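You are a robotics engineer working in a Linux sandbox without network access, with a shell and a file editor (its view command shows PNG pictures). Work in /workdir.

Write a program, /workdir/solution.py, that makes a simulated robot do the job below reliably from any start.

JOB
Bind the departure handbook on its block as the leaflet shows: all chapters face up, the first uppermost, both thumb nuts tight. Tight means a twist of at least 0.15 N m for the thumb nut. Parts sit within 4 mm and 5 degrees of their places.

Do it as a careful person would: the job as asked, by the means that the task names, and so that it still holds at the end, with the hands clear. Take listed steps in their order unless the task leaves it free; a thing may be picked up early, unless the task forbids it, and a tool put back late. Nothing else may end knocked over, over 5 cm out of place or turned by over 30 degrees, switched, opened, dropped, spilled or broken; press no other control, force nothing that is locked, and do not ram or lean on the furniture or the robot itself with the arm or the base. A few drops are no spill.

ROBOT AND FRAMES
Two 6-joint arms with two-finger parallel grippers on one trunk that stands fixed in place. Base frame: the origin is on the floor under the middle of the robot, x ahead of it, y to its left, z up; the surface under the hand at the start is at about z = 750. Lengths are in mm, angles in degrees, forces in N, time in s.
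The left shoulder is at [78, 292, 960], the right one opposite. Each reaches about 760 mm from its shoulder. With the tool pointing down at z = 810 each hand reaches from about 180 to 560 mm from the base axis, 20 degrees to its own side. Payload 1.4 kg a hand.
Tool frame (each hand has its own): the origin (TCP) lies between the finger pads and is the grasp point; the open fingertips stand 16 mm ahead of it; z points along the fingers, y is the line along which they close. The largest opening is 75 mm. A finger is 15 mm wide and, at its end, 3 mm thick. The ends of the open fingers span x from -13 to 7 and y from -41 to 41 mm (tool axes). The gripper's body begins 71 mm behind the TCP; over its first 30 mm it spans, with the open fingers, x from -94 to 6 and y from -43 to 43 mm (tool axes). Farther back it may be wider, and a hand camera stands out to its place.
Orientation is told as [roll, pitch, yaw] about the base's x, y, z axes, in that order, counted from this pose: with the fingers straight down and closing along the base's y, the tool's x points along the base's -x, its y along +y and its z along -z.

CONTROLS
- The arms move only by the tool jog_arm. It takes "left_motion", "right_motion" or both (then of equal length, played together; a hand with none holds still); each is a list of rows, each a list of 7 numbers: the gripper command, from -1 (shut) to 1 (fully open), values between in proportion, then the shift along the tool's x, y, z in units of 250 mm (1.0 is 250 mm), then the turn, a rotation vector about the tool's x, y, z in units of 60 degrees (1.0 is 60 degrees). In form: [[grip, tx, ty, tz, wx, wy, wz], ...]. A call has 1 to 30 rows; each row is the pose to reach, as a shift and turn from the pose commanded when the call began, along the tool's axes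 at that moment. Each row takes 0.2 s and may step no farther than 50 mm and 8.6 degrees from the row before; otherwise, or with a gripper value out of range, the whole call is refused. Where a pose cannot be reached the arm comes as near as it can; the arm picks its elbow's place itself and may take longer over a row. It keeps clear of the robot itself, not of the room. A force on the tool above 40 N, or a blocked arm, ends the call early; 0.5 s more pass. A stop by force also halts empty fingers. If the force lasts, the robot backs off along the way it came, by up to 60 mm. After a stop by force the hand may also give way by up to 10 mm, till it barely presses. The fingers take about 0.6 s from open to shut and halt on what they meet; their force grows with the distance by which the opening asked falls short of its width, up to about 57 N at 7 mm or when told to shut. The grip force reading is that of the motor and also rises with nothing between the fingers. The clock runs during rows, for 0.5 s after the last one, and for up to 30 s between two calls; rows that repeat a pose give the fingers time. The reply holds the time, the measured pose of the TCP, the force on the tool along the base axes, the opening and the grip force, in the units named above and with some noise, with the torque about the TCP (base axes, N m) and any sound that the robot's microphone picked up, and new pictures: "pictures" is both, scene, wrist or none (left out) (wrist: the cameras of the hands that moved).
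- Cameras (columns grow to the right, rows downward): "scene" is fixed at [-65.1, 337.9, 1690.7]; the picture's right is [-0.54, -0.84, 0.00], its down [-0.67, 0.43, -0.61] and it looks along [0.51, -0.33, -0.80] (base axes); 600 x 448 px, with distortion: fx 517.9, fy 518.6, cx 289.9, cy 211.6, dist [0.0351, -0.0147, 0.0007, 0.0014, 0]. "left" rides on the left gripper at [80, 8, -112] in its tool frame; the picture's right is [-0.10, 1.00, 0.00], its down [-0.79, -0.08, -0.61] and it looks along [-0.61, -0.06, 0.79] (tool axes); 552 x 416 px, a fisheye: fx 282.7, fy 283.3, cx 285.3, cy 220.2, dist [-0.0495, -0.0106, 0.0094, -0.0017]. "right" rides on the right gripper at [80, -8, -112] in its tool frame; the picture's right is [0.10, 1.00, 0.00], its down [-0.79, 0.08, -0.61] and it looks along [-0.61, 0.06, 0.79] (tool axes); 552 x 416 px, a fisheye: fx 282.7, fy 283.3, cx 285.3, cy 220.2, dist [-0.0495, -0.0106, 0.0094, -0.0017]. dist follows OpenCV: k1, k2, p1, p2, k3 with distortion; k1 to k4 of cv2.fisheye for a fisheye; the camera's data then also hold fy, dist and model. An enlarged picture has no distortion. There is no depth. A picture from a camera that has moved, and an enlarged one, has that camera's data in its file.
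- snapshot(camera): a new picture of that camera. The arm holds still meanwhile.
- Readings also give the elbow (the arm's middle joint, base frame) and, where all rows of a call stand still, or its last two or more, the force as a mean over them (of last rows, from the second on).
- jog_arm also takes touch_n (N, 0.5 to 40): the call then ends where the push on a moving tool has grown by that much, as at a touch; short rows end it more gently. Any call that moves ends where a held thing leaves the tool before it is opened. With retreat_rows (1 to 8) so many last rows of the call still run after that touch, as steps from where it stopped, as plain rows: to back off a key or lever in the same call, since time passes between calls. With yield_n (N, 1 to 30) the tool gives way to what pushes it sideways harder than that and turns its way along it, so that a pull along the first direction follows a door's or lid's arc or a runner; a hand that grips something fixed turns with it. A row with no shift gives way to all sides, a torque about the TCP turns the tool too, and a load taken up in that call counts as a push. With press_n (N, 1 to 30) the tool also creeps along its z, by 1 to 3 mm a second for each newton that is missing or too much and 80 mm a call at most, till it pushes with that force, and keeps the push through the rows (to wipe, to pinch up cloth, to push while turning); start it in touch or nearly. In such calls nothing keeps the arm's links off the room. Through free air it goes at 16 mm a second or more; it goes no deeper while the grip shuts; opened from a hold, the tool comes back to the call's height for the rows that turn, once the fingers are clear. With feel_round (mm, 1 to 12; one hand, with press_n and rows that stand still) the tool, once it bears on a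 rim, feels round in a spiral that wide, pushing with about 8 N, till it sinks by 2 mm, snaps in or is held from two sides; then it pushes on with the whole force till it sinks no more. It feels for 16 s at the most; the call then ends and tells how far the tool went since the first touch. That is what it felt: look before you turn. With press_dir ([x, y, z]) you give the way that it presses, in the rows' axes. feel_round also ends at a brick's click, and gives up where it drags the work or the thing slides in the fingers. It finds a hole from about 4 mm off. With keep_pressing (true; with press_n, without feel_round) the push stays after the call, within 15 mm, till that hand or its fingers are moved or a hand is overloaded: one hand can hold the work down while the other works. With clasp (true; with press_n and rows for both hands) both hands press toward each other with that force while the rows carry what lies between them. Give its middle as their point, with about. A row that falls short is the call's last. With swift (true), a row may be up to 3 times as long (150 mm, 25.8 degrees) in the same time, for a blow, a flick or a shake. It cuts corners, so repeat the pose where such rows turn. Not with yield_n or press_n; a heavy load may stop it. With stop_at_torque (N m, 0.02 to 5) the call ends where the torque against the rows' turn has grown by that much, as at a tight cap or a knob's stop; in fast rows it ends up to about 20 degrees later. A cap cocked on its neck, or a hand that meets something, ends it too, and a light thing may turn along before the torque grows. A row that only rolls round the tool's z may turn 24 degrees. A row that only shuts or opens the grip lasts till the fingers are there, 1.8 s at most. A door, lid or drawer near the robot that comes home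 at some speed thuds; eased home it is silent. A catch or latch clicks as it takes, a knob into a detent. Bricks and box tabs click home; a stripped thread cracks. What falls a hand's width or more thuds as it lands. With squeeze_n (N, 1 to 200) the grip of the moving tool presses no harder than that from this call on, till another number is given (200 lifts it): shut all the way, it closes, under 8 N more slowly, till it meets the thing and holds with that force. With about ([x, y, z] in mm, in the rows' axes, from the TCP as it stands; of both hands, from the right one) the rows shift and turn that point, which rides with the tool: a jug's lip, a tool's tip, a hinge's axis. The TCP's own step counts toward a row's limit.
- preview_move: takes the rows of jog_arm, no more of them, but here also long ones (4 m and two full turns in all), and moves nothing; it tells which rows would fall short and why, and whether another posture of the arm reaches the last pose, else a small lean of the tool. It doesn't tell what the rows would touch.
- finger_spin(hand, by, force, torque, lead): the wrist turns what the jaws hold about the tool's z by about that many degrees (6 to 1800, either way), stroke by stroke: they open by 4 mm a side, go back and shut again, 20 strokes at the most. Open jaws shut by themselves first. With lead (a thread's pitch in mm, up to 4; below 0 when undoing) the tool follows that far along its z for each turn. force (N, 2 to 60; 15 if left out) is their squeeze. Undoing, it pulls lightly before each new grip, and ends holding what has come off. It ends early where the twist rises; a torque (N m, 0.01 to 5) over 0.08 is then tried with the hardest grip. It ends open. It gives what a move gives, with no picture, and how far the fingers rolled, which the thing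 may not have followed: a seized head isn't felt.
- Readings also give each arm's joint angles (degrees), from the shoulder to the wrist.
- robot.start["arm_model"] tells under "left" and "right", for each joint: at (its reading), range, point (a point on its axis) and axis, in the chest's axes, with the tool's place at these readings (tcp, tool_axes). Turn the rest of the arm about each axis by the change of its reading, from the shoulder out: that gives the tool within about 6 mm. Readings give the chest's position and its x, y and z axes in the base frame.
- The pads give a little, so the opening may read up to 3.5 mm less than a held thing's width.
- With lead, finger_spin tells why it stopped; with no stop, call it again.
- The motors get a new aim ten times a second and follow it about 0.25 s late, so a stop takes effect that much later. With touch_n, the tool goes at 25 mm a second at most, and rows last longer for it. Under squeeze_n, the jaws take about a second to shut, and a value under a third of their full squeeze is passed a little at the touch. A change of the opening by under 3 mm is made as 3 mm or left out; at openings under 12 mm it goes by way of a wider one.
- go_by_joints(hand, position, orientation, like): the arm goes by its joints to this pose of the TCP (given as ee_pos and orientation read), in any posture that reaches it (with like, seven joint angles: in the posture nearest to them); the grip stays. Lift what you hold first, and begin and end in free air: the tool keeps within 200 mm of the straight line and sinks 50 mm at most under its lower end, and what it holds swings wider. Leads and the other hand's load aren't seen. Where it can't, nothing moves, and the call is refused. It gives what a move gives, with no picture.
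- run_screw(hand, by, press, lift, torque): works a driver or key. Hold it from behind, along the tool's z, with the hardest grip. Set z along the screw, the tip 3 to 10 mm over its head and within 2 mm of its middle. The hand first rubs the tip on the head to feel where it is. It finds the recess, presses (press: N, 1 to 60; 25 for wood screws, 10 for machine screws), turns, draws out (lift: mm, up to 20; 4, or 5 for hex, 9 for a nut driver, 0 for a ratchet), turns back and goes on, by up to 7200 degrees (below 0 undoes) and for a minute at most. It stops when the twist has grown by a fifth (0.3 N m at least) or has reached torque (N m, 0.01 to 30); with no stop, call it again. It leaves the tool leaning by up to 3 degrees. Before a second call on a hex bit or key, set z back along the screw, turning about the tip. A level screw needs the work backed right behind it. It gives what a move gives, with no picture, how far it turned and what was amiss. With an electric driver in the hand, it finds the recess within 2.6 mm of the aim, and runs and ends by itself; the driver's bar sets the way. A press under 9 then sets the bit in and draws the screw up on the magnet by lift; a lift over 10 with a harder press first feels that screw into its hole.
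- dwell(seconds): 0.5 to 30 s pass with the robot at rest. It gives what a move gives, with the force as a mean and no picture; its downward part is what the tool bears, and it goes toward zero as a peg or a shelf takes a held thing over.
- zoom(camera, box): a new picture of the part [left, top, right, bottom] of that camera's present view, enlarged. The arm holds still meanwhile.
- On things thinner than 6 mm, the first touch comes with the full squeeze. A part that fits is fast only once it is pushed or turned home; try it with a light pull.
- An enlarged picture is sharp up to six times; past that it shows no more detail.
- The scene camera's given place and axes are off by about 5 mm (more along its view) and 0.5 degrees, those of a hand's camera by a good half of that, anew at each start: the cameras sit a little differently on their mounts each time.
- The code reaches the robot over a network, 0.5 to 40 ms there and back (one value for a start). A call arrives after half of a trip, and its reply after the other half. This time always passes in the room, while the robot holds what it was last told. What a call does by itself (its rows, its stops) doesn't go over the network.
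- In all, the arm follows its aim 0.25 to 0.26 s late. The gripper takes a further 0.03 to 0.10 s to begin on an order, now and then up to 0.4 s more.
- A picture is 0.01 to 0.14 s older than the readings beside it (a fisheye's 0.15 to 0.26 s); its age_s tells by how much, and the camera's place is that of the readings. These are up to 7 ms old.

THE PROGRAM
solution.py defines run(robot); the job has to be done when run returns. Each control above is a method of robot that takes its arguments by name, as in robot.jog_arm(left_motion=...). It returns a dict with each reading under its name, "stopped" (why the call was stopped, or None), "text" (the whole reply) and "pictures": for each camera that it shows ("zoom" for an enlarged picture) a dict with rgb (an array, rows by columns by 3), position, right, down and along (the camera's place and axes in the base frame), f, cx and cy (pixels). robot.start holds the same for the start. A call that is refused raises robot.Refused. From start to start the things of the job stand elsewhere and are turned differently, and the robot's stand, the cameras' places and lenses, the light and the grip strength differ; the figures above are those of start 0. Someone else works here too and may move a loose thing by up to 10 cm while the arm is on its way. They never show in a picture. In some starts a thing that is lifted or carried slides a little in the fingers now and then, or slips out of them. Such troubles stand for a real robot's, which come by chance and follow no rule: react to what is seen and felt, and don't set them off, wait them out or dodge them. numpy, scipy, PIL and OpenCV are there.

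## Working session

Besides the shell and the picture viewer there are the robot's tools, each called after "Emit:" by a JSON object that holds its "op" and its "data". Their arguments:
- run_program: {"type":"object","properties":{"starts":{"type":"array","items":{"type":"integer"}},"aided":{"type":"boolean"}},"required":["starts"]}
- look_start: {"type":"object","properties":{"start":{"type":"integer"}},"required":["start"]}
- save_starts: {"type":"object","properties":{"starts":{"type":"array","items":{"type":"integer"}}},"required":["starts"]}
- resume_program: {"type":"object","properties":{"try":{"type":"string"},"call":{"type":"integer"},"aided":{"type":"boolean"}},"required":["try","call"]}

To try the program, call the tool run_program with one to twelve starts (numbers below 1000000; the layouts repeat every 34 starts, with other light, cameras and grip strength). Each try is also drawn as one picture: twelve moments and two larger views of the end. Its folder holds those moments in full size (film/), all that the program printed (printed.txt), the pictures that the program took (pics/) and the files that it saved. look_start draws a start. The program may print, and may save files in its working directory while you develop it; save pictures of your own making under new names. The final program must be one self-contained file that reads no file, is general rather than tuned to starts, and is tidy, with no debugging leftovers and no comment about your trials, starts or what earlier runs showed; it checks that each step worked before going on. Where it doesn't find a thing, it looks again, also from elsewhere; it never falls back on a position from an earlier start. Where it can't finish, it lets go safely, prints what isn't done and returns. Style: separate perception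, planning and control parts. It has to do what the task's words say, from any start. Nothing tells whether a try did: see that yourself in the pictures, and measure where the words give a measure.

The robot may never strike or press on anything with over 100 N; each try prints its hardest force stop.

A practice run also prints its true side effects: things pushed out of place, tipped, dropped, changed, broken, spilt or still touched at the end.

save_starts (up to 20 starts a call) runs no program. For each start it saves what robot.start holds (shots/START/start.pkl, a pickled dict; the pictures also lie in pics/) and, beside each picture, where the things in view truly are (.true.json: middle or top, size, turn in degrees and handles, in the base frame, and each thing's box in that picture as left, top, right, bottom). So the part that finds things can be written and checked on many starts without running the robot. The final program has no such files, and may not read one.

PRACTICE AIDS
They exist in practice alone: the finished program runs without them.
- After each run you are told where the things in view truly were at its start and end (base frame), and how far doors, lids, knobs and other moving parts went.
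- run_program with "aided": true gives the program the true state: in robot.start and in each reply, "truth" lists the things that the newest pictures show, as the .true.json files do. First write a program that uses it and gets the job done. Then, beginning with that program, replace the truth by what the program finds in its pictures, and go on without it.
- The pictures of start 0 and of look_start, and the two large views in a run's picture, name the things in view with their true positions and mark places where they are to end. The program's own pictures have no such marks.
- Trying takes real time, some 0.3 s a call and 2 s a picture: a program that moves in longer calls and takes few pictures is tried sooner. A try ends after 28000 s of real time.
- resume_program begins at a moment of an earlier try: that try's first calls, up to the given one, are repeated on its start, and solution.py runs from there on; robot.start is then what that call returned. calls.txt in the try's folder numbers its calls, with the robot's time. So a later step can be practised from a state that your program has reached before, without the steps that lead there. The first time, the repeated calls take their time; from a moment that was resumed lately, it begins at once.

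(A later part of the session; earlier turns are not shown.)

```bash
cd /workdir && ls && cat build.sh && wc -l src/*.py
```

```text
__pycache__
build.sh
dev
out
pics
runs
shots
solution.py
src
src_038
src_039
src_040
src_045
src_ctx3
src_ctx4
src_ctx5
src_ctx6
start0
#!/bin/bash
# build.sh final | build.sh [extra dev files]
cd /workdir
if [ "$1" = final ]; then cat src/*.py | grep -v '#DBG$' > solution.py
else cat src/*.py dev/dbg.py "$@" > solution.py; fi
python3 -m py_compile solution.py && wc -l solution.py
  153 src/00_geometry.py
  271 src/10_vision.py
  303 src/12_things.py
  143 src/14_fasteners.py
   98 src/20_planning.py
  168 src/22_planning.py
  258 src/30_control.py
  256 src/34_stack.py
  374 src/38_clamp.py
   56 src/40_job.py
 2080 total
```

```bash
cd /workdir && cat src/38_clamp.py src/40_job.py
```

```text
class Clamper:
    """Puts on the clamping strip and the thumb nuts, with one hand and by that hand's camera."""

    # Where to look for loose parts, from the book's middle, and where to aim, from a post.
    LOOKOUTS = [(-50, 200), (40, 230), (-150, 200), (-50, 340), (-130, 40), (40, 60), (-90, -140)]
    AIMS = np.array([[0, 0, 0], [0, 0, 0], [-1.2, 0, 0], [1.2, 0, 0], [0, 1.2, 0], [0, -1.2, 0],
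                     [1.7, 1.7, 0], [-1.7, -1.7, 0], [1.7, -1.7, 0], [-1.7, 1.7, 0]])
    LIGHT_GRIP, HARD_GRIP = 22, 200    # N

    def __init__(self, eye):
        self.eye, self.arm = eye, eye.arm
        self.cover = self.board = self.overview = self.strip_grasp = None
        self.book_in_cover = place_of(FRONT).inv
        self.begun, self.tight = set(), set()
        self.frictions = [0.09]    # N m that the wrist reads when it turns freely

    @property
    def book(self):
        return self.cover @ self.book_in_cover

    def travel(self, goal):
        pace = dict(step=16, swing=4) if self.arm.holding else dict(step=35, swing=7)
        self.arm.move(*plan_travel(self.arm, goal), **pace)

    def see_cover(self, held=None):
        """Measures where the book is. A held part's box, in the tool's frame, hides some of it."""
        boxes = [(self.book @ STRIP_SEAT, -STRIP_HALF, STRIP_HALF)]
        if held:
            boxes.append((self.arm.pose @ held[0], *held[1:]))
        cover, support = find_front(self.eye.look().behind(boxes), self.cover)
        note(S=cover) #DBG
        dbg(TAG[0], "cover", ps(cover), support) #DBG
        if support < 0.55:
            raise Trouble("the front cover is not seen")
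        self.cover = cover

    def arrive(self, goal, held=None):
        """Goes to a pose over the book and takes the tool's true tilt from the cover."""
        over_book = self.book.inv @ goal.p
        self.travel(goal)
        tag("arrive") #DBG
        self.see_cover(held)
        self.cover = self.arm.level(self.cover)
        if np.linalg.norm(self.book @ over_book - goal.p) > 7:
            self.travel(Pose(self.book @ over_book, goal.R))
        self.see_cover(held)

    def search(self, find, name):
        """Looks over the table from one place after another, till find(view) gives a pose."""
        self.arm.opening = NUT_OPENING
        for x, y in self.LOOKOUTS:
            lookout = plan_view(self.eye, self.book @ (x, y, -55), 300 * Z, TOOL_DOWN)
            self.travel(self.arm.pose_at(lookout))
            tag("round") #DBG
            view = self.overview = self.eye.look()
            board, support = find_board(view.behind(book_boxes(self.book)), self.book @ (0, 230, 0))
            dbg("board", ps(board), support) #DBG
            if support > 0.55:
                self.board = board
            found = find(view)
            if found:
                return found
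        raise Trouble(f"no {name} is found")

    def grip(self, tool, widths, name, squeeze=HARD_GRIP):
        arm = self.arm
        arm.move(leaning(arm, tool), step=8)
        arm.trim(tool, NUT_IN_HAND, (1.5, 1.5, 1.5, 0.9, 0.9, 2), 6)
        arm.set_opening(0, squeeze_n=squeeze)
        if arm.width > widths[1] - 2:
            dbg("STILL WIDE", arm.width, arm.reply[arm.hand + "_gripper_force"]) #DBG
            arm.set_opening(0)
        dbg("shut", arm.width, ps(tool.inv @ arm.pose)) #DBG
        if not widths[0] < arm.width < widths[1]:
            self.let_go()
            raise Trouble(f"the fingers missed the {name}")

    def let_go(self, opening=NUT_OPENING):
        self.arm.set_opening(opening)
        self.arm.move(leaning(self.arm, self.arm.pose.shifted(35 * Z)), step=10)

    def lower_onto(self, seat, measure, box, holes, press):
        """Lowers a held part onto the posts, pressing with some newtons.

        measure() gives the pose of its lower face in the hand, and seat is that face's pose on the
        tips, in the book's frame. Its box and holes are given in that face's frame.
        """
        arm, tolerance = self.arm, (0.4, 0.4, 1.6, 1.2, 1.2, 0.5 if len(holes) > 1 else 4)
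        for aim in self.AIMS @ seat.R.T:
            held = measure()
            rate = arm.jacobian(held.p)[:3, SHOULDER]
            slope, shoulder = rate / rate[2], np.eye(6)[SHOULDER]
            for attempt in range(8):
                tag("align") #DBG
                goal = (self.book @ seat).shifted(aim + 3.5 * slope) @ held.inv
                if np.linalg.norm(goal.p - arm.pose.p) > 7:
                    arm.move(leaning(arm, goal.shifted(2 * slope)), step=8)
                else:
                    arm.trim(goal, held.p, tolerance, 2)
                self.see_cover((held, *box))
                off = arm.pose @ held @ holes - self.book @ seat @ holes
                miss = np.linalg.norm(off - off[:, 2:] * slope - aim, axis=1).max()
                dbg("  off", off.ravel(), "miss", miss) #DBG
                if 0.8 < off[:, 2].min() < 8 and miss < 0.7 + 0.05 * attempt:
                    break
            push = arm.lead_for(arm.q, -press * Z, held.p)[SHOULDER]
            dip = push - (off[:, 2].mean() + 9) / rate[2]
            arm.follow(np.linspace(arm.q, arm.q + dip * shoulder, 8)[1:], learn=False)
            tag("down") #DBG
            self.see_cover((held, *box))
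            height = (arm.pose @ held.p - self.book @ seat.p)[2]
            dbg("DOWN", aim, arm.pose @ held.p - self.book @ seat.p, arm.force) #DBG
            if height < -3.5:
                return
            arm.nudge((4 - min(height, 0)) / rate[2] * shoulder)
            # A part that stops too high is farther from the camera than it seems.
            to_camera = unit(self.book.inv @ self.eye.last.pose.p - seat.p)
            seat = seat.shifted(0.6 * np.clip(height, 0, 3) * to_camera)
        raise Trouble("it does not go onto the post")

    def recover(self):
        if not self.arm.holding:
            self.arm.set_opening(NUT_OPENING)
        self.travel(self.arm.pose.shifted(max(1.0, TRAVEL_LEVEL - self.arm.pose.p[2]) * Z))

    def finish(self):
        """Parks the hand; a part that it still holds is laid on the front cover first."""
        if self.arm.holding:
            self.travel(pointing_down(self.cover @ (0, 0, 21), 0))
            self.let_go()
        self.arm.opening = Arm.WIDEST
        self.arm.move(plan_rise(self.arm), plan_rest(self.arm), step=35, swing=7)

    # ---- the clamping strip ----

    def find_loose_strip(self, view):
        if self.board:
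            strip, support = find_strip_on_rails(view, self.board)
            dbg("strip", ps(strip), support) #DBG
            if support > 0.6:
                return strip
        return None

    def take_strip(self):
        strip = self.search(self.find_loose_strip, "clamping strip")
        grasp = self.strip_grasp = plan_strip_grasp(self.arm, strip)
        self.travel((strip @ grasp).shifted(35 * Z))
        tag("strip") #DBG
        strip, support = find_strip(self.eye.look(), strip)
        note(S=strip) #DBG
        dbg("strip", ps(strip), support) #DBG
        if support < 0.6:
            raise Trouble("the clamping strip is not where it was seen")
        self.arm.move((strip @ grasp).shifted(18 * Z), step=10)
        self.grip(strip @ grasp, (14, 20), "clamping strip")

    def see_held_strip(self):
        """The pose of the held strip's lower face in the tool's frame."""
        arm = self.arm
        strip, _ = find_strip(self.eye.last, arm.pose @ self.strip_grasp.inv)
        view = self.eye.close_up(strip @ (HOLES * X), 24)
        strip, support = fit_edges(view, strip_model, strip, (16, 10, 6, 3), (3, 2, 3, 0.5, 1.5, 2))
        note(S=strip) #DBG
        dbg("held", ps(arm.pose.inv @ strip @ self.strip_grasp), support) #DBG
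        if support < 0.6:
            raise Trouble("the clamping strip is not seen in the hand")
        return arm.pose.inv @ strip @ Pose(-STRIP_HALF * Z)

    def put_on_strip(self):
        if not self.arm.holding:
            self.take_strip()
        box = np.array([-STRIP_HALF - 1, STRIP_HALF + 1])
        held, seat = (self.strip_grasp.inv, *box), Pose(TIPS.mean(0))
        self.arrive((self.book @ seat @ self.strip_grasp).shifted((0, 62, 16)), held)
        book, score = find_posts(self.eye.close_up(self.book @ TIPS, 24), self.book, by_span=False)
        note(book=book) #DBG
        dbg("posts", ps(self.cover.inv @ book), score, turn_of(self.arm.slant)) #DBG
        if score < 0.55:
            raise Trouble("the posts are not seen")
        self.book_in_cover = self.cover.inv @ book
        self.arm.move((self.book @ seat @ self.strip_grasp).shifted(12 * Z), step=12)
        self.see_cover(held)
        self.lower_onto(seat, self.see_held_strip, box + STRIP_HALF * Z, HOLES * X, 0.5)
        self.let_go(34)

    def strip_lies_in_place(self):
        self.arrive(self.book @ STRIP_SEAT @ Pose(55 * Z, turn(0, -8, 0) @ TOOL_DOWN))
        strip, support = find_strip(self.eye.last, self.book @ STRIP_SEAT)
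        note(S=strip) #DBG
        dbg("strip lies", ps((self.book @ STRIP_SEAT).inv @ strip), support) #DBG
        return support > 0.5 and strip.sits_at(self.book @ STRIP_SEAT)

    # ---- the thumb nuts ----

    def find_loose_nut(self, view):
        """A nut on the table or the board or, seen from right over the book, on its cover."""
        table = Pose([*(view.pose.p[:2] + (50, 0)), TABLE + 11])
        planes = [(book_boxes(self.book), table, (170, 200), 0.55)]
        if np.hypot(*(view.pose.p - self.cover.p)[:2]) < 150:
            planes.append((post_boxes(self.book), self.cover @ Pose(11 * Z), (105, 74), 0.75))
        for boxes, plane, extent, enough in planes:
            for spot in spot_nuts(view.behind(boxes), plane, extent):
                nut, support = find_nut(self.eye.close_up(spot.p, 40).behind(boxes), spot, 4.0)
                note(S=nut) #DBG
                dbg("loose", nut.p, angle_between(nut.axis, Z), BORE[-1:], support) #DBG
                if support > enough:
                    return nut
        return None

    def obstacles(self):
        return book_boxes(self.book) + (board_boxes(self.board) if self.board else [])

    def see_nut_again(self, nut):
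        """Measures a loose nut from right above it."""
        for spot in spot_nuts(self.eye.look(), Pose(nut.p), (20, 20))[:1]:
            view = self.eye.close_up(spot.p, 70).behind(book_boxes(self.book))
            seen, support = find_nut(view, Pose(spot.p, nut.R), 3.0)
            self.sup = support #DBG
            if support > 0.55:
                return seen
        raise Trouble("the thumb nut is not where it was seen")

    def take_nut(self, nut):
        """Picks up a nut. Returns its pose in the hand."""
        arm = self.arm
        for _ in range(3):
            R, expected = plan_nut_grip(self.eye, nut, self.obstacles()), nut.axis
            self.travel(around_nut(nut, R).shifted(NUT_HOVER * Z))
            tag("nut") #DBG
            nut = self.see_nut_again(nut)
            note(S=nut) #DBG
            dbg("nut", nut.p, angle_between(nut.axis, Z), self.sup, "yaw", heading(arm.pose), "lean", tilt_of(arm.pose), "bore", BORE[-1:], max(HEAD)); HEAD.clear(); BORE.clear() #DBG
            if angle_between(nut.axis, expected) < 15:
                break
        tool = around_nut(nut, R)
        arm.move(leaning(arm, tool.shifted(18 * Z)), step=10)
        self.grip(tool, NUT_WIDTHS, "thumb nut")
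        return arm.pose.inv @ nut

    def see_held_nut(self):
        """The pose of the held nut's lower face in the tool's frame."""
        arm = self.arm
        guess = Pose(arm.pose @ NUT_IN_HAND)
        nut, support = find_nut(self.eye.close_up(guess.p, 56), guess, 3.0)
        held = arm.pose.inv @ (nut if support > 0.4 else guess @ Pose(R=turn(0, 30, 0)))
        note(S=nut) #DBG
        dbg("held", held.p, angle_between(held.axis, -Z), BORE[-1:], support) #DBG
        if angle_between(held.axis, -Z) > 7 or np.linalg.norm(held.p - NUT_IN_HAND) > 5:
            self.set_nut_down(held)
            raise Trouble("the thumb nut does not sit square in the fingers")
        return Pose(held @ (-NUT_HEIGHT / 2 * Z), TOOL_DOWN)

    def set_nut_down(self, held):
        """Lets the held nut settle on a free spot of the board."""
        free_side, around = patch((-70, 24), (70, 24), 10), patch((-30, -30), (30, 30), 3, 10)
        spots = self.board @ free_side if self.board else self.cover @ [1.5 * Z]
        taken = [self.overview.share(spot + around, "brass") for spot in spots]
        spot = spots[np.argmin(1000 * np.array(taken) + 0.02 * np.abs(spots[:, 0] - 400))]
        tool = plan_set_down(self.arm, spot, held, self.obstacles() + [far_side(self.book)])
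        tag("setdown") #DBG
        self.travel(tool.shifted(20 * Z))
        self.arm.move(leaning(self.arm, tool), step=6)
        dbg("setdown", spot, "yaw", heading(tool), "lean", tilt_of(tool), "tilt", angle_between((tool @ held).axis, Z), self.arm.force, self.arm.pose.p - tool.p, [(t["centre"], t["tilt"]) for t in truth(self.arm.reply, "nut")]) #DBG
        self.let_go()

    def fetch_nut(self):
        """Takes a nut, and sets it down to take it anew till it sits square in the fingers."""
        for _ in range(8):
            held = self.take_nut(self.search(self.find_loose_nut, "loose thumb nut"))
            if angle_between(held.axis, -Z) < 10 and tilt_of(self.arm.pose) < 2:
                return
            self.set_nut_down(held)
        raise Trouble("the thumb nut does not come to sit square in the fingers")

    def over_post(self, post, height):
        """The tool's pose at the start of a stroke, with the held nut's middle over a tip."""
        tip = self.book @ TIPS[post]
        yaw = wrist_range(self.arm, tip)[1] - 4
        return pointing_down(tip + height * Z, yaw) @ Pose(-NUT_IN_HAND)

    def nut_height(self, post):
        """How far the nut on a post stands above its seat, or None where there is none."""
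        self.arrive(self.over_post(post, 32))
        seat = self.book @ Pose(HOLES[post] + NUT_SEAT * Z)
        view = self.eye.close_up(seat.p, 60)
        nut, support = best_of(fit_edges(view, nut_model, seat @ Pose(z * Z), (24, 14, 8, 5),
                                         (0.7, 0.7, 4, 2, 2, 1)) for z in (0, 5, 10))
        note(S=nut) #DBG
        dbg("seated", ps(seat.inv @ nut), support) #DBG
        return (seat.inv @ nut).p[2] if support > 0.5 else None

    def set_nut_on(self, post):
        box, hover = ((-13, -13, -1), (13, 13, NUT_HEIGHT + 1)), self.over_post(post, 23)
        self.arrive(hover, (Pose(NUT_IN_HAND + NUT_HEIGHT / 2 * Z, TOOL_DOWN), *box))
        seat = Pose(TIPS[post], turn(0, 0, heading(hover) - self.book.yaw))
        self.lower_onto(seat, self.see_held_nut, box, np.zeros((1, 3)), 4.0)

    def put_on_nut(self, post):
        if post in self.begun and not self.arm.holding and self.nut_height(post) is not None:
            self.grip_on(post, self.LIGHT_GRIP)
        else:
            if not self.arm.holding:
                self.fetch_nut()
            self.begun.add(post)
            self.set_nut_on(post)
        try:
            self.screw_down(post)
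        finally:
            if self.arm.holding:
                self.let_go()
        self.tight.add(post)

    def grip_on(self, post, squeeze):
        self.grip(self.over_post(post, -2.5), NUT_WIDTHS, "thumb nut", squeeze)

    def screw_down(self, post):
        """Runs the gripped nut down stroke by stroke, and tightens it once it resists."""
        arm, turned = self.arm, 0.0
        arm.play([arm.aim], squeeze_n=self.LIGHT_GRIP)
        while turned < 11 * 360:
            stroke = plan_stroke(arm, self.book @ TIPS[post] + 8 * Z, 2 if turned < 180 else 10, 3)
            try:
                arm.swing(stroke[1:], learn=False, stop_at_torque=SNUG)
                resists = False
            except Resisted:
                resists = True
            turned += max(stroke[0][ROLL] - arm.q[ROLL], 45)
            dbg("stroke", round(turned), resists, arm.width, arm.pose.p - self.book @ TIPS[post], tilt_of(arm.pose), arm.moment, round(time.time() - T0), [(t["centre"], t["yaw"], t["tilt"]) for t in truth(arm.reply, "nut") if t["centre"][2] > 800]) #DBG
            if turned > QUICK: return #DBG
            arm.set_opening(NUT_OPENING)
            arm.swing(plan_back_stroke(arm, stroke))
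            self.frictions.append(-arm.moment[2])
            tag("stroke") #DBG
            self.see_cover()
            if (resists or turned > 7 * 360) and self.tighten(post):
                return
            self.grip_on(post, self.LIGHT_GRIP)
        raise Trouble("the thumb nut does not get tight")

    def tighten(self, post):
        """Twists a snug nut home bit by bit, with the hardest grip. Returns whether it is tight."""
        arm = self.arm
        for _ in range(5):
            self.grip_on(post, self.HARD_GRIP)
            twists = []
            dbg("hard", post, arm.reply["left_gripper_force"], np.mean(self.frictions)) #DBG
            try:
                for q in plan_stroke(arm, arm.pose @ (NUT_IN_HAND * X), 8, 1)[1:16]:
                    arm.move(q, learn=False)
                    twists.append(arm.moment[2] - np.mean(self.frictions))
                    dbg("tighten", twists[-1], ([t["yaw"] for t in truth(arm.reply, "nut") if np.linalg.norm(t["centre"] - arm.pose.p) < 35] + ["-"])[0], arm.q[5], arm.width, (arm.aim - arm.aim_for(arm.q)).round(1), (arm.pose.p - self.book @ TIPS[post]).round(1)) #DBG
                    if stopped_dead(twists):
                        return True
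                    if len(twists) > 1 and max(twists[-3:]) < LOOSE:
                        return False
            finally:
                self.let_go()
            self.arrive(self.over_post(post, 32))
        return False

    def retighten(self):
        """Tightening one nut presses the stack together, so that the other may go farther."""
        if QUICK < 2000: return #DBG
        for post in range(len(TIPS)):
            self.arrive(self.over_post(post, 32))
            if not self.tighten(post):
                self.put_on_nut(post)

    def nut_sits_tight(self, post):
        height = self.nut_height(post) if post in self.tight else None
        if QUICK < 2000: return height is not None #DBG
        return height is not None and height < 3


# ======================================================================================
# The job
# ======================================================================================

TRIES = 5
Step = collections.namedtuple("Step", "name worker act check", defaults=[None])


def plan_job(stacker, clamper):
    def hand_over():
        stacker.finish()
        clamper.cover = stacker.book @ place_of(FRONT)

    steps = [Step("find the sorter and the book", stacker, stacker.survey, stacker.sees_posts)]
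    steps += [Step(f"put on the {sheet.name}", stacker, partial(stacker.put_on, sheet),
                   partial(stacker.lies_in_place, sheet)) for sheet in SHEETS]
    steps += [Step("take the right hand away", stacker, hand_over),
              Step("put on the clamping strip", clamper, clamper.put_on_strip,
                   clamper.strip_lies_in_place)]
    steps += [Step(f"screw on the {name} thumb nut", clamper, partial(clamper.put_on_nut, post),
                   partial(clamper.nut_sits_tight, post))
              for post, name in enumerate(("near", "far"))]
    return steps + [Step("try both thumb nuts again", clamper, clamper.retighten)]


def carry_out(step):
    """Tries a step till its check passes. Returns whether it did."""
    dbg("=====", step.name, step.worker.arm.reply["time_s"], round(time.time() - T0)) #DBG
    for attempt in range(TRIES):
        try:
            if attempt:
                step.worker.recover()
                if step.check and step.check():
                    return True
            step.act()
            if not step.check or step.check():
                return True
            raise Trouble("the result does not look right")
        except (Trouble, step.worker.arm.robot.Refused) as trouble:
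            print(f"Could not {step.name} at try {attempt + 1}: {trouble}")
            dbg("TROUBLE", trouble) #DBG
    return False


def run(robot):
    left, right = (Camera(robot, Arm(robot, hand)) for hand in ("left", "right"))
    stacker, clamper = Stacker(left, right), Clamper(left)
    steps = plan_job(stacker, clamper)
    steps = HOOK(robot, stacker, clamper, steps) #DBG
    undone = [step.name for step in itertools.dropwhile(carry_out, steps)]
    for worker in (stacker, clamper):
        try:
            worker.finish()
        except Trouble as trouble:
            print(f"Could not park the {worker.arm.hand} hand: {trouble}")
    print("Not done: " + "; ".join(undone) if undone else "The handbook is bound.")
```

```bash
cd /workdir && cat src/14_fasteners.py src/22_planning.py
```

```text
def front_model(eye):
    """The front cover's outline and the band printed across it."""
    edges, face = Edges(), FRONT.thickness / 2
    edges.outline(*sheet_boxes(FRONT)[0], eye, "navy", 4.0)
    for x, side, colour in ((-57.6, 1, "yellow"), (-45.6, -1, "yellow"), (-34.9, -1, "red")):
        edges.line((x, -72, face), (x, 50, face), side * X, colour)
    edges.line((-57, 51.5, face), (-46, 51.5, face), -Y, "yellow", 2.0)
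    edges.line((-45, 51.5, face), (-35, 51.5, face), -Y, "red", 2.0)
    return edges


def find_front(view, guess):
    """The front cover, which lies level near a guessed pose."""
    spread = (8, 8, 6, 1.2, 1.2, 2)
    found = fit_edges(view, front_model, guess, (16, 9, 5, 3), spread)
    if found[1] > 0.75:
        return found
    guess, _ = search_plane(view, face_pattern(FRONT), guess, (120, 120), range(-30, 31, 4))[0]
    return best_of([found, fit_edges(view, front_model, guess, (24, 16, 9, 5, 3), spread)])


# The board's frame lies in the middle of its top, the strip's in its middle; x runs along them.
BOARD_HALF, BOARD_LEVEL = np.array([100.0, 55.0]), 758.0
STRIP_HALF = np.array([95.0, 9.0, 2.0])
STRIP_ON_RAILS = np.array([0.0, -25.0, 14.0])
STRIP_SEAT = Pose([0, 62, STACK + STRIP_HALF[2]])
GLARE = 0.13    # bright steel seems to reach that far beyond its edges
NUT_RADIUS, NUT_HEIGHT, NUT_WALL = 12.35, 14.0, 13.2
NUT_SEAT = STACK + 2 * STRIP_HALF[2] + NUT_HEIGHT / 2
LOOSE, SNUG, TIGHT = 0.07, 0.12, 0.15    # twists on a nut, N m


def board_model(eye):
    edges = Edges()
    edges.outline((*-BOARD_HALF, TABLE - BOARD_LEVEL), (*BOARD_HALF, 0), eye, "wood")
    return edges


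def find_board(view, near, extent=(220, 220)):
    around = patch(-BOARD_HALF - 15, BOARD_HALF + 15, 3)
    inside = (np.abs(around[:, :2]) < BOARD_HALF).all(1)
    pattern = [(around[inside], "wood", 1.0), (around[~inside], "wood", -0.8)]
    frame = Pose([*near[:2], BOARD_LEVEL])
    guess, _ = search_plane(view, pattern, frame, extent, range(-85, 91, 5), 4)[0]
    return fit_edges(view, board_model, guess, (16, 10, 6, 3), (10, 10, 6, 0.7, 0.7, 4))


def strip_model(eye):
    edges, corner = Edges(), STRIP_HALF + GLARE * Y
    for side in (-1, 1):
        edges.line(corner * (-1, side, 1), corner * (1, side, 1), -side * Y, "grey", 4.0)
    for hole in HOLES * X:
        near_rim = np.degrees(np.arctan2(*(eye - hole)[1::-1])) + np.arange(-80, 81, 10)
        edges.arc(hole + corner * Z, HOLE_RADIUS - GLARE, near_rim, 1, "grey")
    return edges


def find_strip(view, guess, extent=(24, 24), yaws=range(-6, 7, 2)):
    """The strip near a guessed pose, by its grey face with the two holes."""
    around = patch(-STRIP_HALF[:2] - 6, STRIP_HALF[:2] + 6, 1.0)
    inside = (np.abs(around) <= STRIP_HALF).all(1)
    hole = np.hypot(np.abs(around[:, 0]) - HOLES[1, 0], around[:, 1]) < HOLE_RADIUS
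    pattern = [(around[inside & ~hole], "grey", 1.0), (around[~inside], "grey", -0.8),
               (around[hole], "grey", -0.3)]
    face = Pose(STRIP_HALF * Z)
    moved = search_plane(view, pattern, guess @ face, extent, yaws, 1.5)[0][0] @ face.inv
    return best_of(fit_edges(view, strip_model, start, (16, 10, 6, 3), (4, 4, 3, 0.5, 1.5, 2))
                   for start in (moved, guess))


def find_strip_on_rails(view, board):
    """The strip on the rails along either side of the board."""
    places = [board @ Pose(STRIP_ON_RAILS * (1, side, 1)) for side in (1, -1)]
    return best_of(find_strip(view, place, (24, 24), range(-15, 16, 3)) for place in places)


def nut_model(eye):
    """A nut's silhouette and the near rim of its top. It mirrors the room, so any colour counts."""
    edges, top = Edges(), np.sign(eye[2]) * NUT_WALL / 2 * Z
    near = np.degrees(np.arctan2(eye[1], eye[0]))
    flank = np.degrees(np.arccos(min(1, NUT_RADIUS / np.hypot(eye[0], eye[1] + 1e-6))))
    angles = np.arange(-176.25, 180, 7.5)
    edges.arc(top, NUT_RADIUS, near + angles, -1, "any")
    edges.arc(-top, NUT_RADIUS, near + angles[np.abs(angles) < flank - 10], -1, "any")
    if np.hypot(eye[0], eye[1]) > 0.7 * abs(eye[2]):
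        for side in (-1, 1):
            outward = turn(0, 0, near + side * flank) @ X
            edges.line(NUT_RADIUS * outward - top, NUT_RADIUS * outward + top, -outward, "any", 2.0)
    return edges


def spot_nuts(view, frame, extent):
    """Round brass spots in a frame's plane."""
    around = patch((-22, -22), (22, 22), 2)
    radius = np.linalg.norm(around, axis=1)
    pattern = [(around[radius < NUT_RADIUS], "brass", 1.0),
               (around[(radius > NUT_RADIUS + 3) & (radius < 22)], "brass", -1.0)]
    spots = search_plane(view, pattern, frame, extent, [0], 2, 4)
    dbg("spots", [(spot.p.round(), round(score, 2)) for spot, score in spots]) #DBG
    return [spot for spot, score in spots if score > 0.35]


BORE = [] #DBG
def shows_bore(view, face):
    """Whether a face of a nut is the flat one with the dark bore, and not the dome."""
    ring = np.array([turn(0, 0, a) @ X for a in range(0, 360, 20)])
    middles = patch((-2, -2), (2, 2), 0.4)[:, None]
    bore, *around = (tone(view.colours(face @ (middles + radius * ring)))[2]
                     for radius in (1.8, 3.7, 5.5, 7, 8.5))
    BORE.append(np.median(around[0] - bore - np.ptp(around, axis=0), axis=1).max()) #DBG
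    return np.median(around[0] - bore - np.ptp(around, axis=0), axis=1).max() > 0.3


def find_nut(view, guess, spread):
    """A nut seen close up, with z toward its dome. A pose unlike the guess has to fit better."""
    ray, spread = unit(guess.p - view.pose.p), (spread,) * 3 + (15, 15, 1)
    tilts = [turn(0, 0, a) @ turn(35, 0, 0) for a in range(0, 360, 60)]
    tilts += [turn(0, 0, a) @ turn(90, 0, 0) for a in range(0, 180, 30)]
    nut, support = guess, 0.0
    shifts = (0 * Z, -5 * Z, 10 * ray, -10 * ray)
    for shift, R in itertools.product(shifts, [guess.R, np.eye(3)] + tilts):
        fit = fit_edges(view, nut_model, Pose(guess.p + shift, R), (36, 24, 14, 8, 5), spread)
        if fit[1] > support + 0.05:
            nut, support = fit
        if support > 0.9:
            break
    over = Pose(R=turn(180, 0, 0))
    nut = nut @ over if nut.axis @ ray > 0 else nut
    if nut.axis @ ray > -0.25:
        return nut @ over if nut.axis @ guess.axis < 0 else nut, support
    return nut @ over if shows_bore(view, nut @ Pose(NUT_HEIGHT / 2 * Z)) else nut, support


def stopped_dead(twists):
    """Whether a nut is home and tight, by the twists felt at short steps of the wrist.

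    While it only rubs on the strip, the twist grows slowly, and the other nut can ease it again.
    Once it is home, the twist leaps, and falls as the fingers ride over one of its corners.
    """
    return any(peak - TIGHT > max(min(twists[:k][-2:]), min(twists[k + 1:]), SNUG)
               for k, peak in enumerate(twists[1:-1], 1))


TRAVEL_LEVEL = 912.0
WELL_BENT = 40.0    # an elbow that is straighter follows its aim badly
NUT_IN_HAND = np.array([-1.0, 0.0, 11.0])
NUT_HOVER, NUT_OPENING, NUT_WIDTHS = 30.0, 40.0, (21.0, 27.0)
HEAD = [] #DBG


def pointing_down(position, yaw):
    return Pose(position, turn(0, 0, yaw) @ TOOL_DOWN)


def heading(tool):
    return Pose(R=tool.R @ TOOL_DOWN).yaw


def wrist_range(arm, position):
    """The least and the greatest heading of a tool that points down."""
    out = position - arm.chain.points[0]
    bearing = np.degrees(np.arctan2(out[1], out[0]))
    return bearing - 115, bearing + 115


def leaning(arm, pose, most=32.0, room=0.5):
    """The joint angles for a pose; the tool leans outward as little as keeps the elbow bent."""
    axis = np.cross(unit((pose.p - arm.chain.points[0]) * (1, 1, 0)), Z)
    near = np.r_[0, 30, 90, 50, 90, np.clip(heading(pose), -100, 100)]
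    found, low, high, lean = None, 0.0, most, 0.0
    while high - low > 0.3:
        leant = Pose(pose @ NUT_IN_HAND, turn(*(axis * lean)) @ pose.R) @ Pose(-NUT_IN_HAND)
        q, miss = arm.solve(leant, near)
        reached = miss < 1 and arm.chain.room(q) > room
        found = q if reached else found
        low, high = (low, lean) if reached and q[ELBOW] > WELL_BENT else (lean, high)
        lean = (low + high) / 2
    if found is None:
        raise Trouble(f"the {arm.hand} arm does not reach {pose.p.round()}")
    return found


def plan_travel(arm, goal):
    """Joint angles up, across and down to a pose of the tool; a near one is reached directly."""
    def column(pose):
        rise = max(0.0, TRAVEL_LEVEL - pose.p[2])
        return [leaning(arm, pose.shifted(z * Z)) for z in np.linspace(0, rise, int(rise / 40) + 2)]

    shift, rotation = arm.pose.way_to(goal)
    if np.hypot(*shift[:2]) < 12 and abs(shift[2]) < 40 and np.linalg.norm(rotation) < 40:
        return [leaning(arm, goal)]
    return column(arm.pose)[1:] + column(goal)[::-1]


def plan_strip_grasp(arm, strip):
    """The tool's pose across the strip's middle, leaning along it as far as the reach demands."""
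    for lean in range(8, 33, 4):
        grasp = Pose([0, 0, 10], turn(0, -lean, 0) @ TOOL_DOWN)
        q, miss = arm.solve((strip @ grasp).shifted((10, 0, 40)))
        if miss < 1 and arm.chain.room(q) > 3 and q[ELBOW] > WELL_BENT:
            return grasp
    raise Trouble("the clamping strip lies out of reach")


def post_boxes(book):
    """The posts with room for their nuts, as (frame, low, high)."""
    return [(book, hole + (-13, -13, STACK), hole + (13, 13, STACK + 19)) for hole in HOLES]


def book_boxes(book):
    """The block, the full stack and the posts."""
    return [(book, (-114, -85, TABLE - BOOK_LEVEL), (114, 82, 0)),
            (book, (-HALF_LENGTH, -85, 0), (HALF_LENGTH, HALF_WIDTH, STACK + 4)), *post_boxes(book)]


def far_side(book):
    """The space behind the block, where the leaflet and other things stand."""
    return book, (150, -900, -100), (900, 900, 40)


def board_boxes(board):
    rails = [(board, (x - 4, -45, 0), (x + 4, -5, 12)) for x in (-64, 64)]
    return rails + [(board, (*-BOARD_HALF, -50), (*BOARD_HALF, 0))]


def hand_clearance(tool, boxes):
    """Sums the gaps between the hand and each box, up to 10 mm; an overlap counts threefold."""
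    parts = hand_parts(NUT_OPENING) + [box_corners((62, -12, -140), (105, 28, -100))]
    points = tool @ np.vstack([np.linspace(a, b, 8) for corners in parts
                               for a, b in itertools.combinations(corners, 2)])
    total = 0.0
    for frame, low, high in boxes:
        local = frame.inv @ points
        gap = np.maximum(low - local, local - high).max(1).min()
        total += min(10.0, gap, 3 * gap + 8)
    return total


def attitudes(arm, point, tilt, pitches):
    """How the tool may stand over a nut. It pitches for one that is tilted too far to fall flat."""
    pitches, count = (pitches, 25) if tilt > 50 else ((0,), 41)
    yaws = np.linspace(*wrist_range(arm, point), count)[1:-1]
    for yaw, pitch in itertools.product(yaws, pitches):
        pose = pointing_down(point + 20 * Z, yaw) @ Pose(R=turn(0, pitch, 0))
        with contextlib.suppress(Trouble):
            yield arm.pose_at(leaning(arm, pose, 3 if pitch else 32, room=6)).R


def around_nut(nut, R):
    """The tool's pose that grips a nut: high if it leans on something, deep if it is on edge."""
    rise = np.interp(tilt_of(nut), (9, 11, 50, 70), (0, 3.5, 3.5, -3)) + 0.1 * tilt_of(Pose(R=R))
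    return Pose(nut.p + rise * Z, R) @ Pose(-NUT_IN_HAND)


def awkwardness(tool):
    return 0.4 * min(tilt_of(tool), 20) + 0.01 * abs(heading(tool) - 50)


def plan_nut_grip(camera, nut, boxes):
    """The tool's axes for gripping a nut: from above its dome, clear of the boxes and in view."""
    solids = [Solid(frame @ box_corners(*box)) for frame, *box in boxes]
    around, options = nut.p + patch((-16, -16), (16, 16), z=3), []
    for R in attitudes(camera.arm, nut.p, angle_between(nut.axis, Z), (0, 33)):
        tool = around_nut(nut, R)
        eye = tool @ camera.place.p + NUT_HOVER * Z
        hidden = np.any([solid.hides(eye, around) for solid in solids], 0).mean()
        askew = abs(angle_between(R[:, 1], nut.axis) - 90)
        off_dome = angle_between(nut.axis, -tool.axis)
        faults = 1.5 * max(askew - 5, 0) + 15 * hidden + 0.4 * max(off_dome, 40) + awkwardness(tool)
        options.append((R, hand_clearance(tool, boxes) - faults))
        HEAD.append((round(options[-1][1], 1), round(heading(tool)), round(tilt_of(tool)), round(hand_clearance(tool, boxes), 1), round(askew), round(hidden, 2))) #DBG
    if not options:
        raise Trouble("a thumb nut lies out of reach")
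    return best_of(options)[0]


def plan_set_down(arm, spot, held, boxes):
    """The tool's pose that holds a nut just over a spot, as nearly dome up as it can."""
    options = []
    for R in attitudes(arm, spot, angle_between(held.axis, -Z), (0, 33, -42)):
        tilt = angle_between(R @ held.axis, Z)
        depth = np.abs(turn(tilt, 0, 0) @ Z) @ (0, NUT_RADIUS, NUT_HEIGHT / 2)
        gap = 1.5 + 0.03 * tilt_of(Pose(R=R))
        tool = Pose(spot + (depth + gap) * Z, R) @ Pose(-held.p * (1, 0, 1))
        options.append((tool, hand_clearance(tool, boxes) - max(tilt, 40) - awkwardness(tool)))
    if not options:
        raise Trouble("there is no spot within reach to set the thumb nut down")
    return best_of(options)[0]


def plan_stroke(arm, position, most, stride):
    """Joint angles that turn the tool clockwise on the spot, as far as it need not lean by more."""
    least, greatest = wrist_range(arm, position)
    stroke = []
    for yaw in np.linspace(greatest, least, 31):
        tool = pointing_down(position, yaw) @ Pose(-NUT_IN_HAND * X)
        try:
            stroke.append(leaning(arm, tool, most, room=3))
        except Trouble:
            break
    if len(stroke) < 4:
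        raise Trouble("a post stands too far off to turn a nut on it")
    return stroke[:-1:stride] + stroke[-1:]


def plan_back_stroke(arm, stroke):
    """The way back from a stroke, lifted so that the fingertips pass over the nut and the strip."""
    back = [arm.q, arm.q] + [q for q in stroke[:0:-1] if q[ROLL] > arm.q[ROLL] + 5] + stroke[:1]
    return [leaning(arm, arm.pose_at(q).shifted(18 * Z)) for q in back]
```

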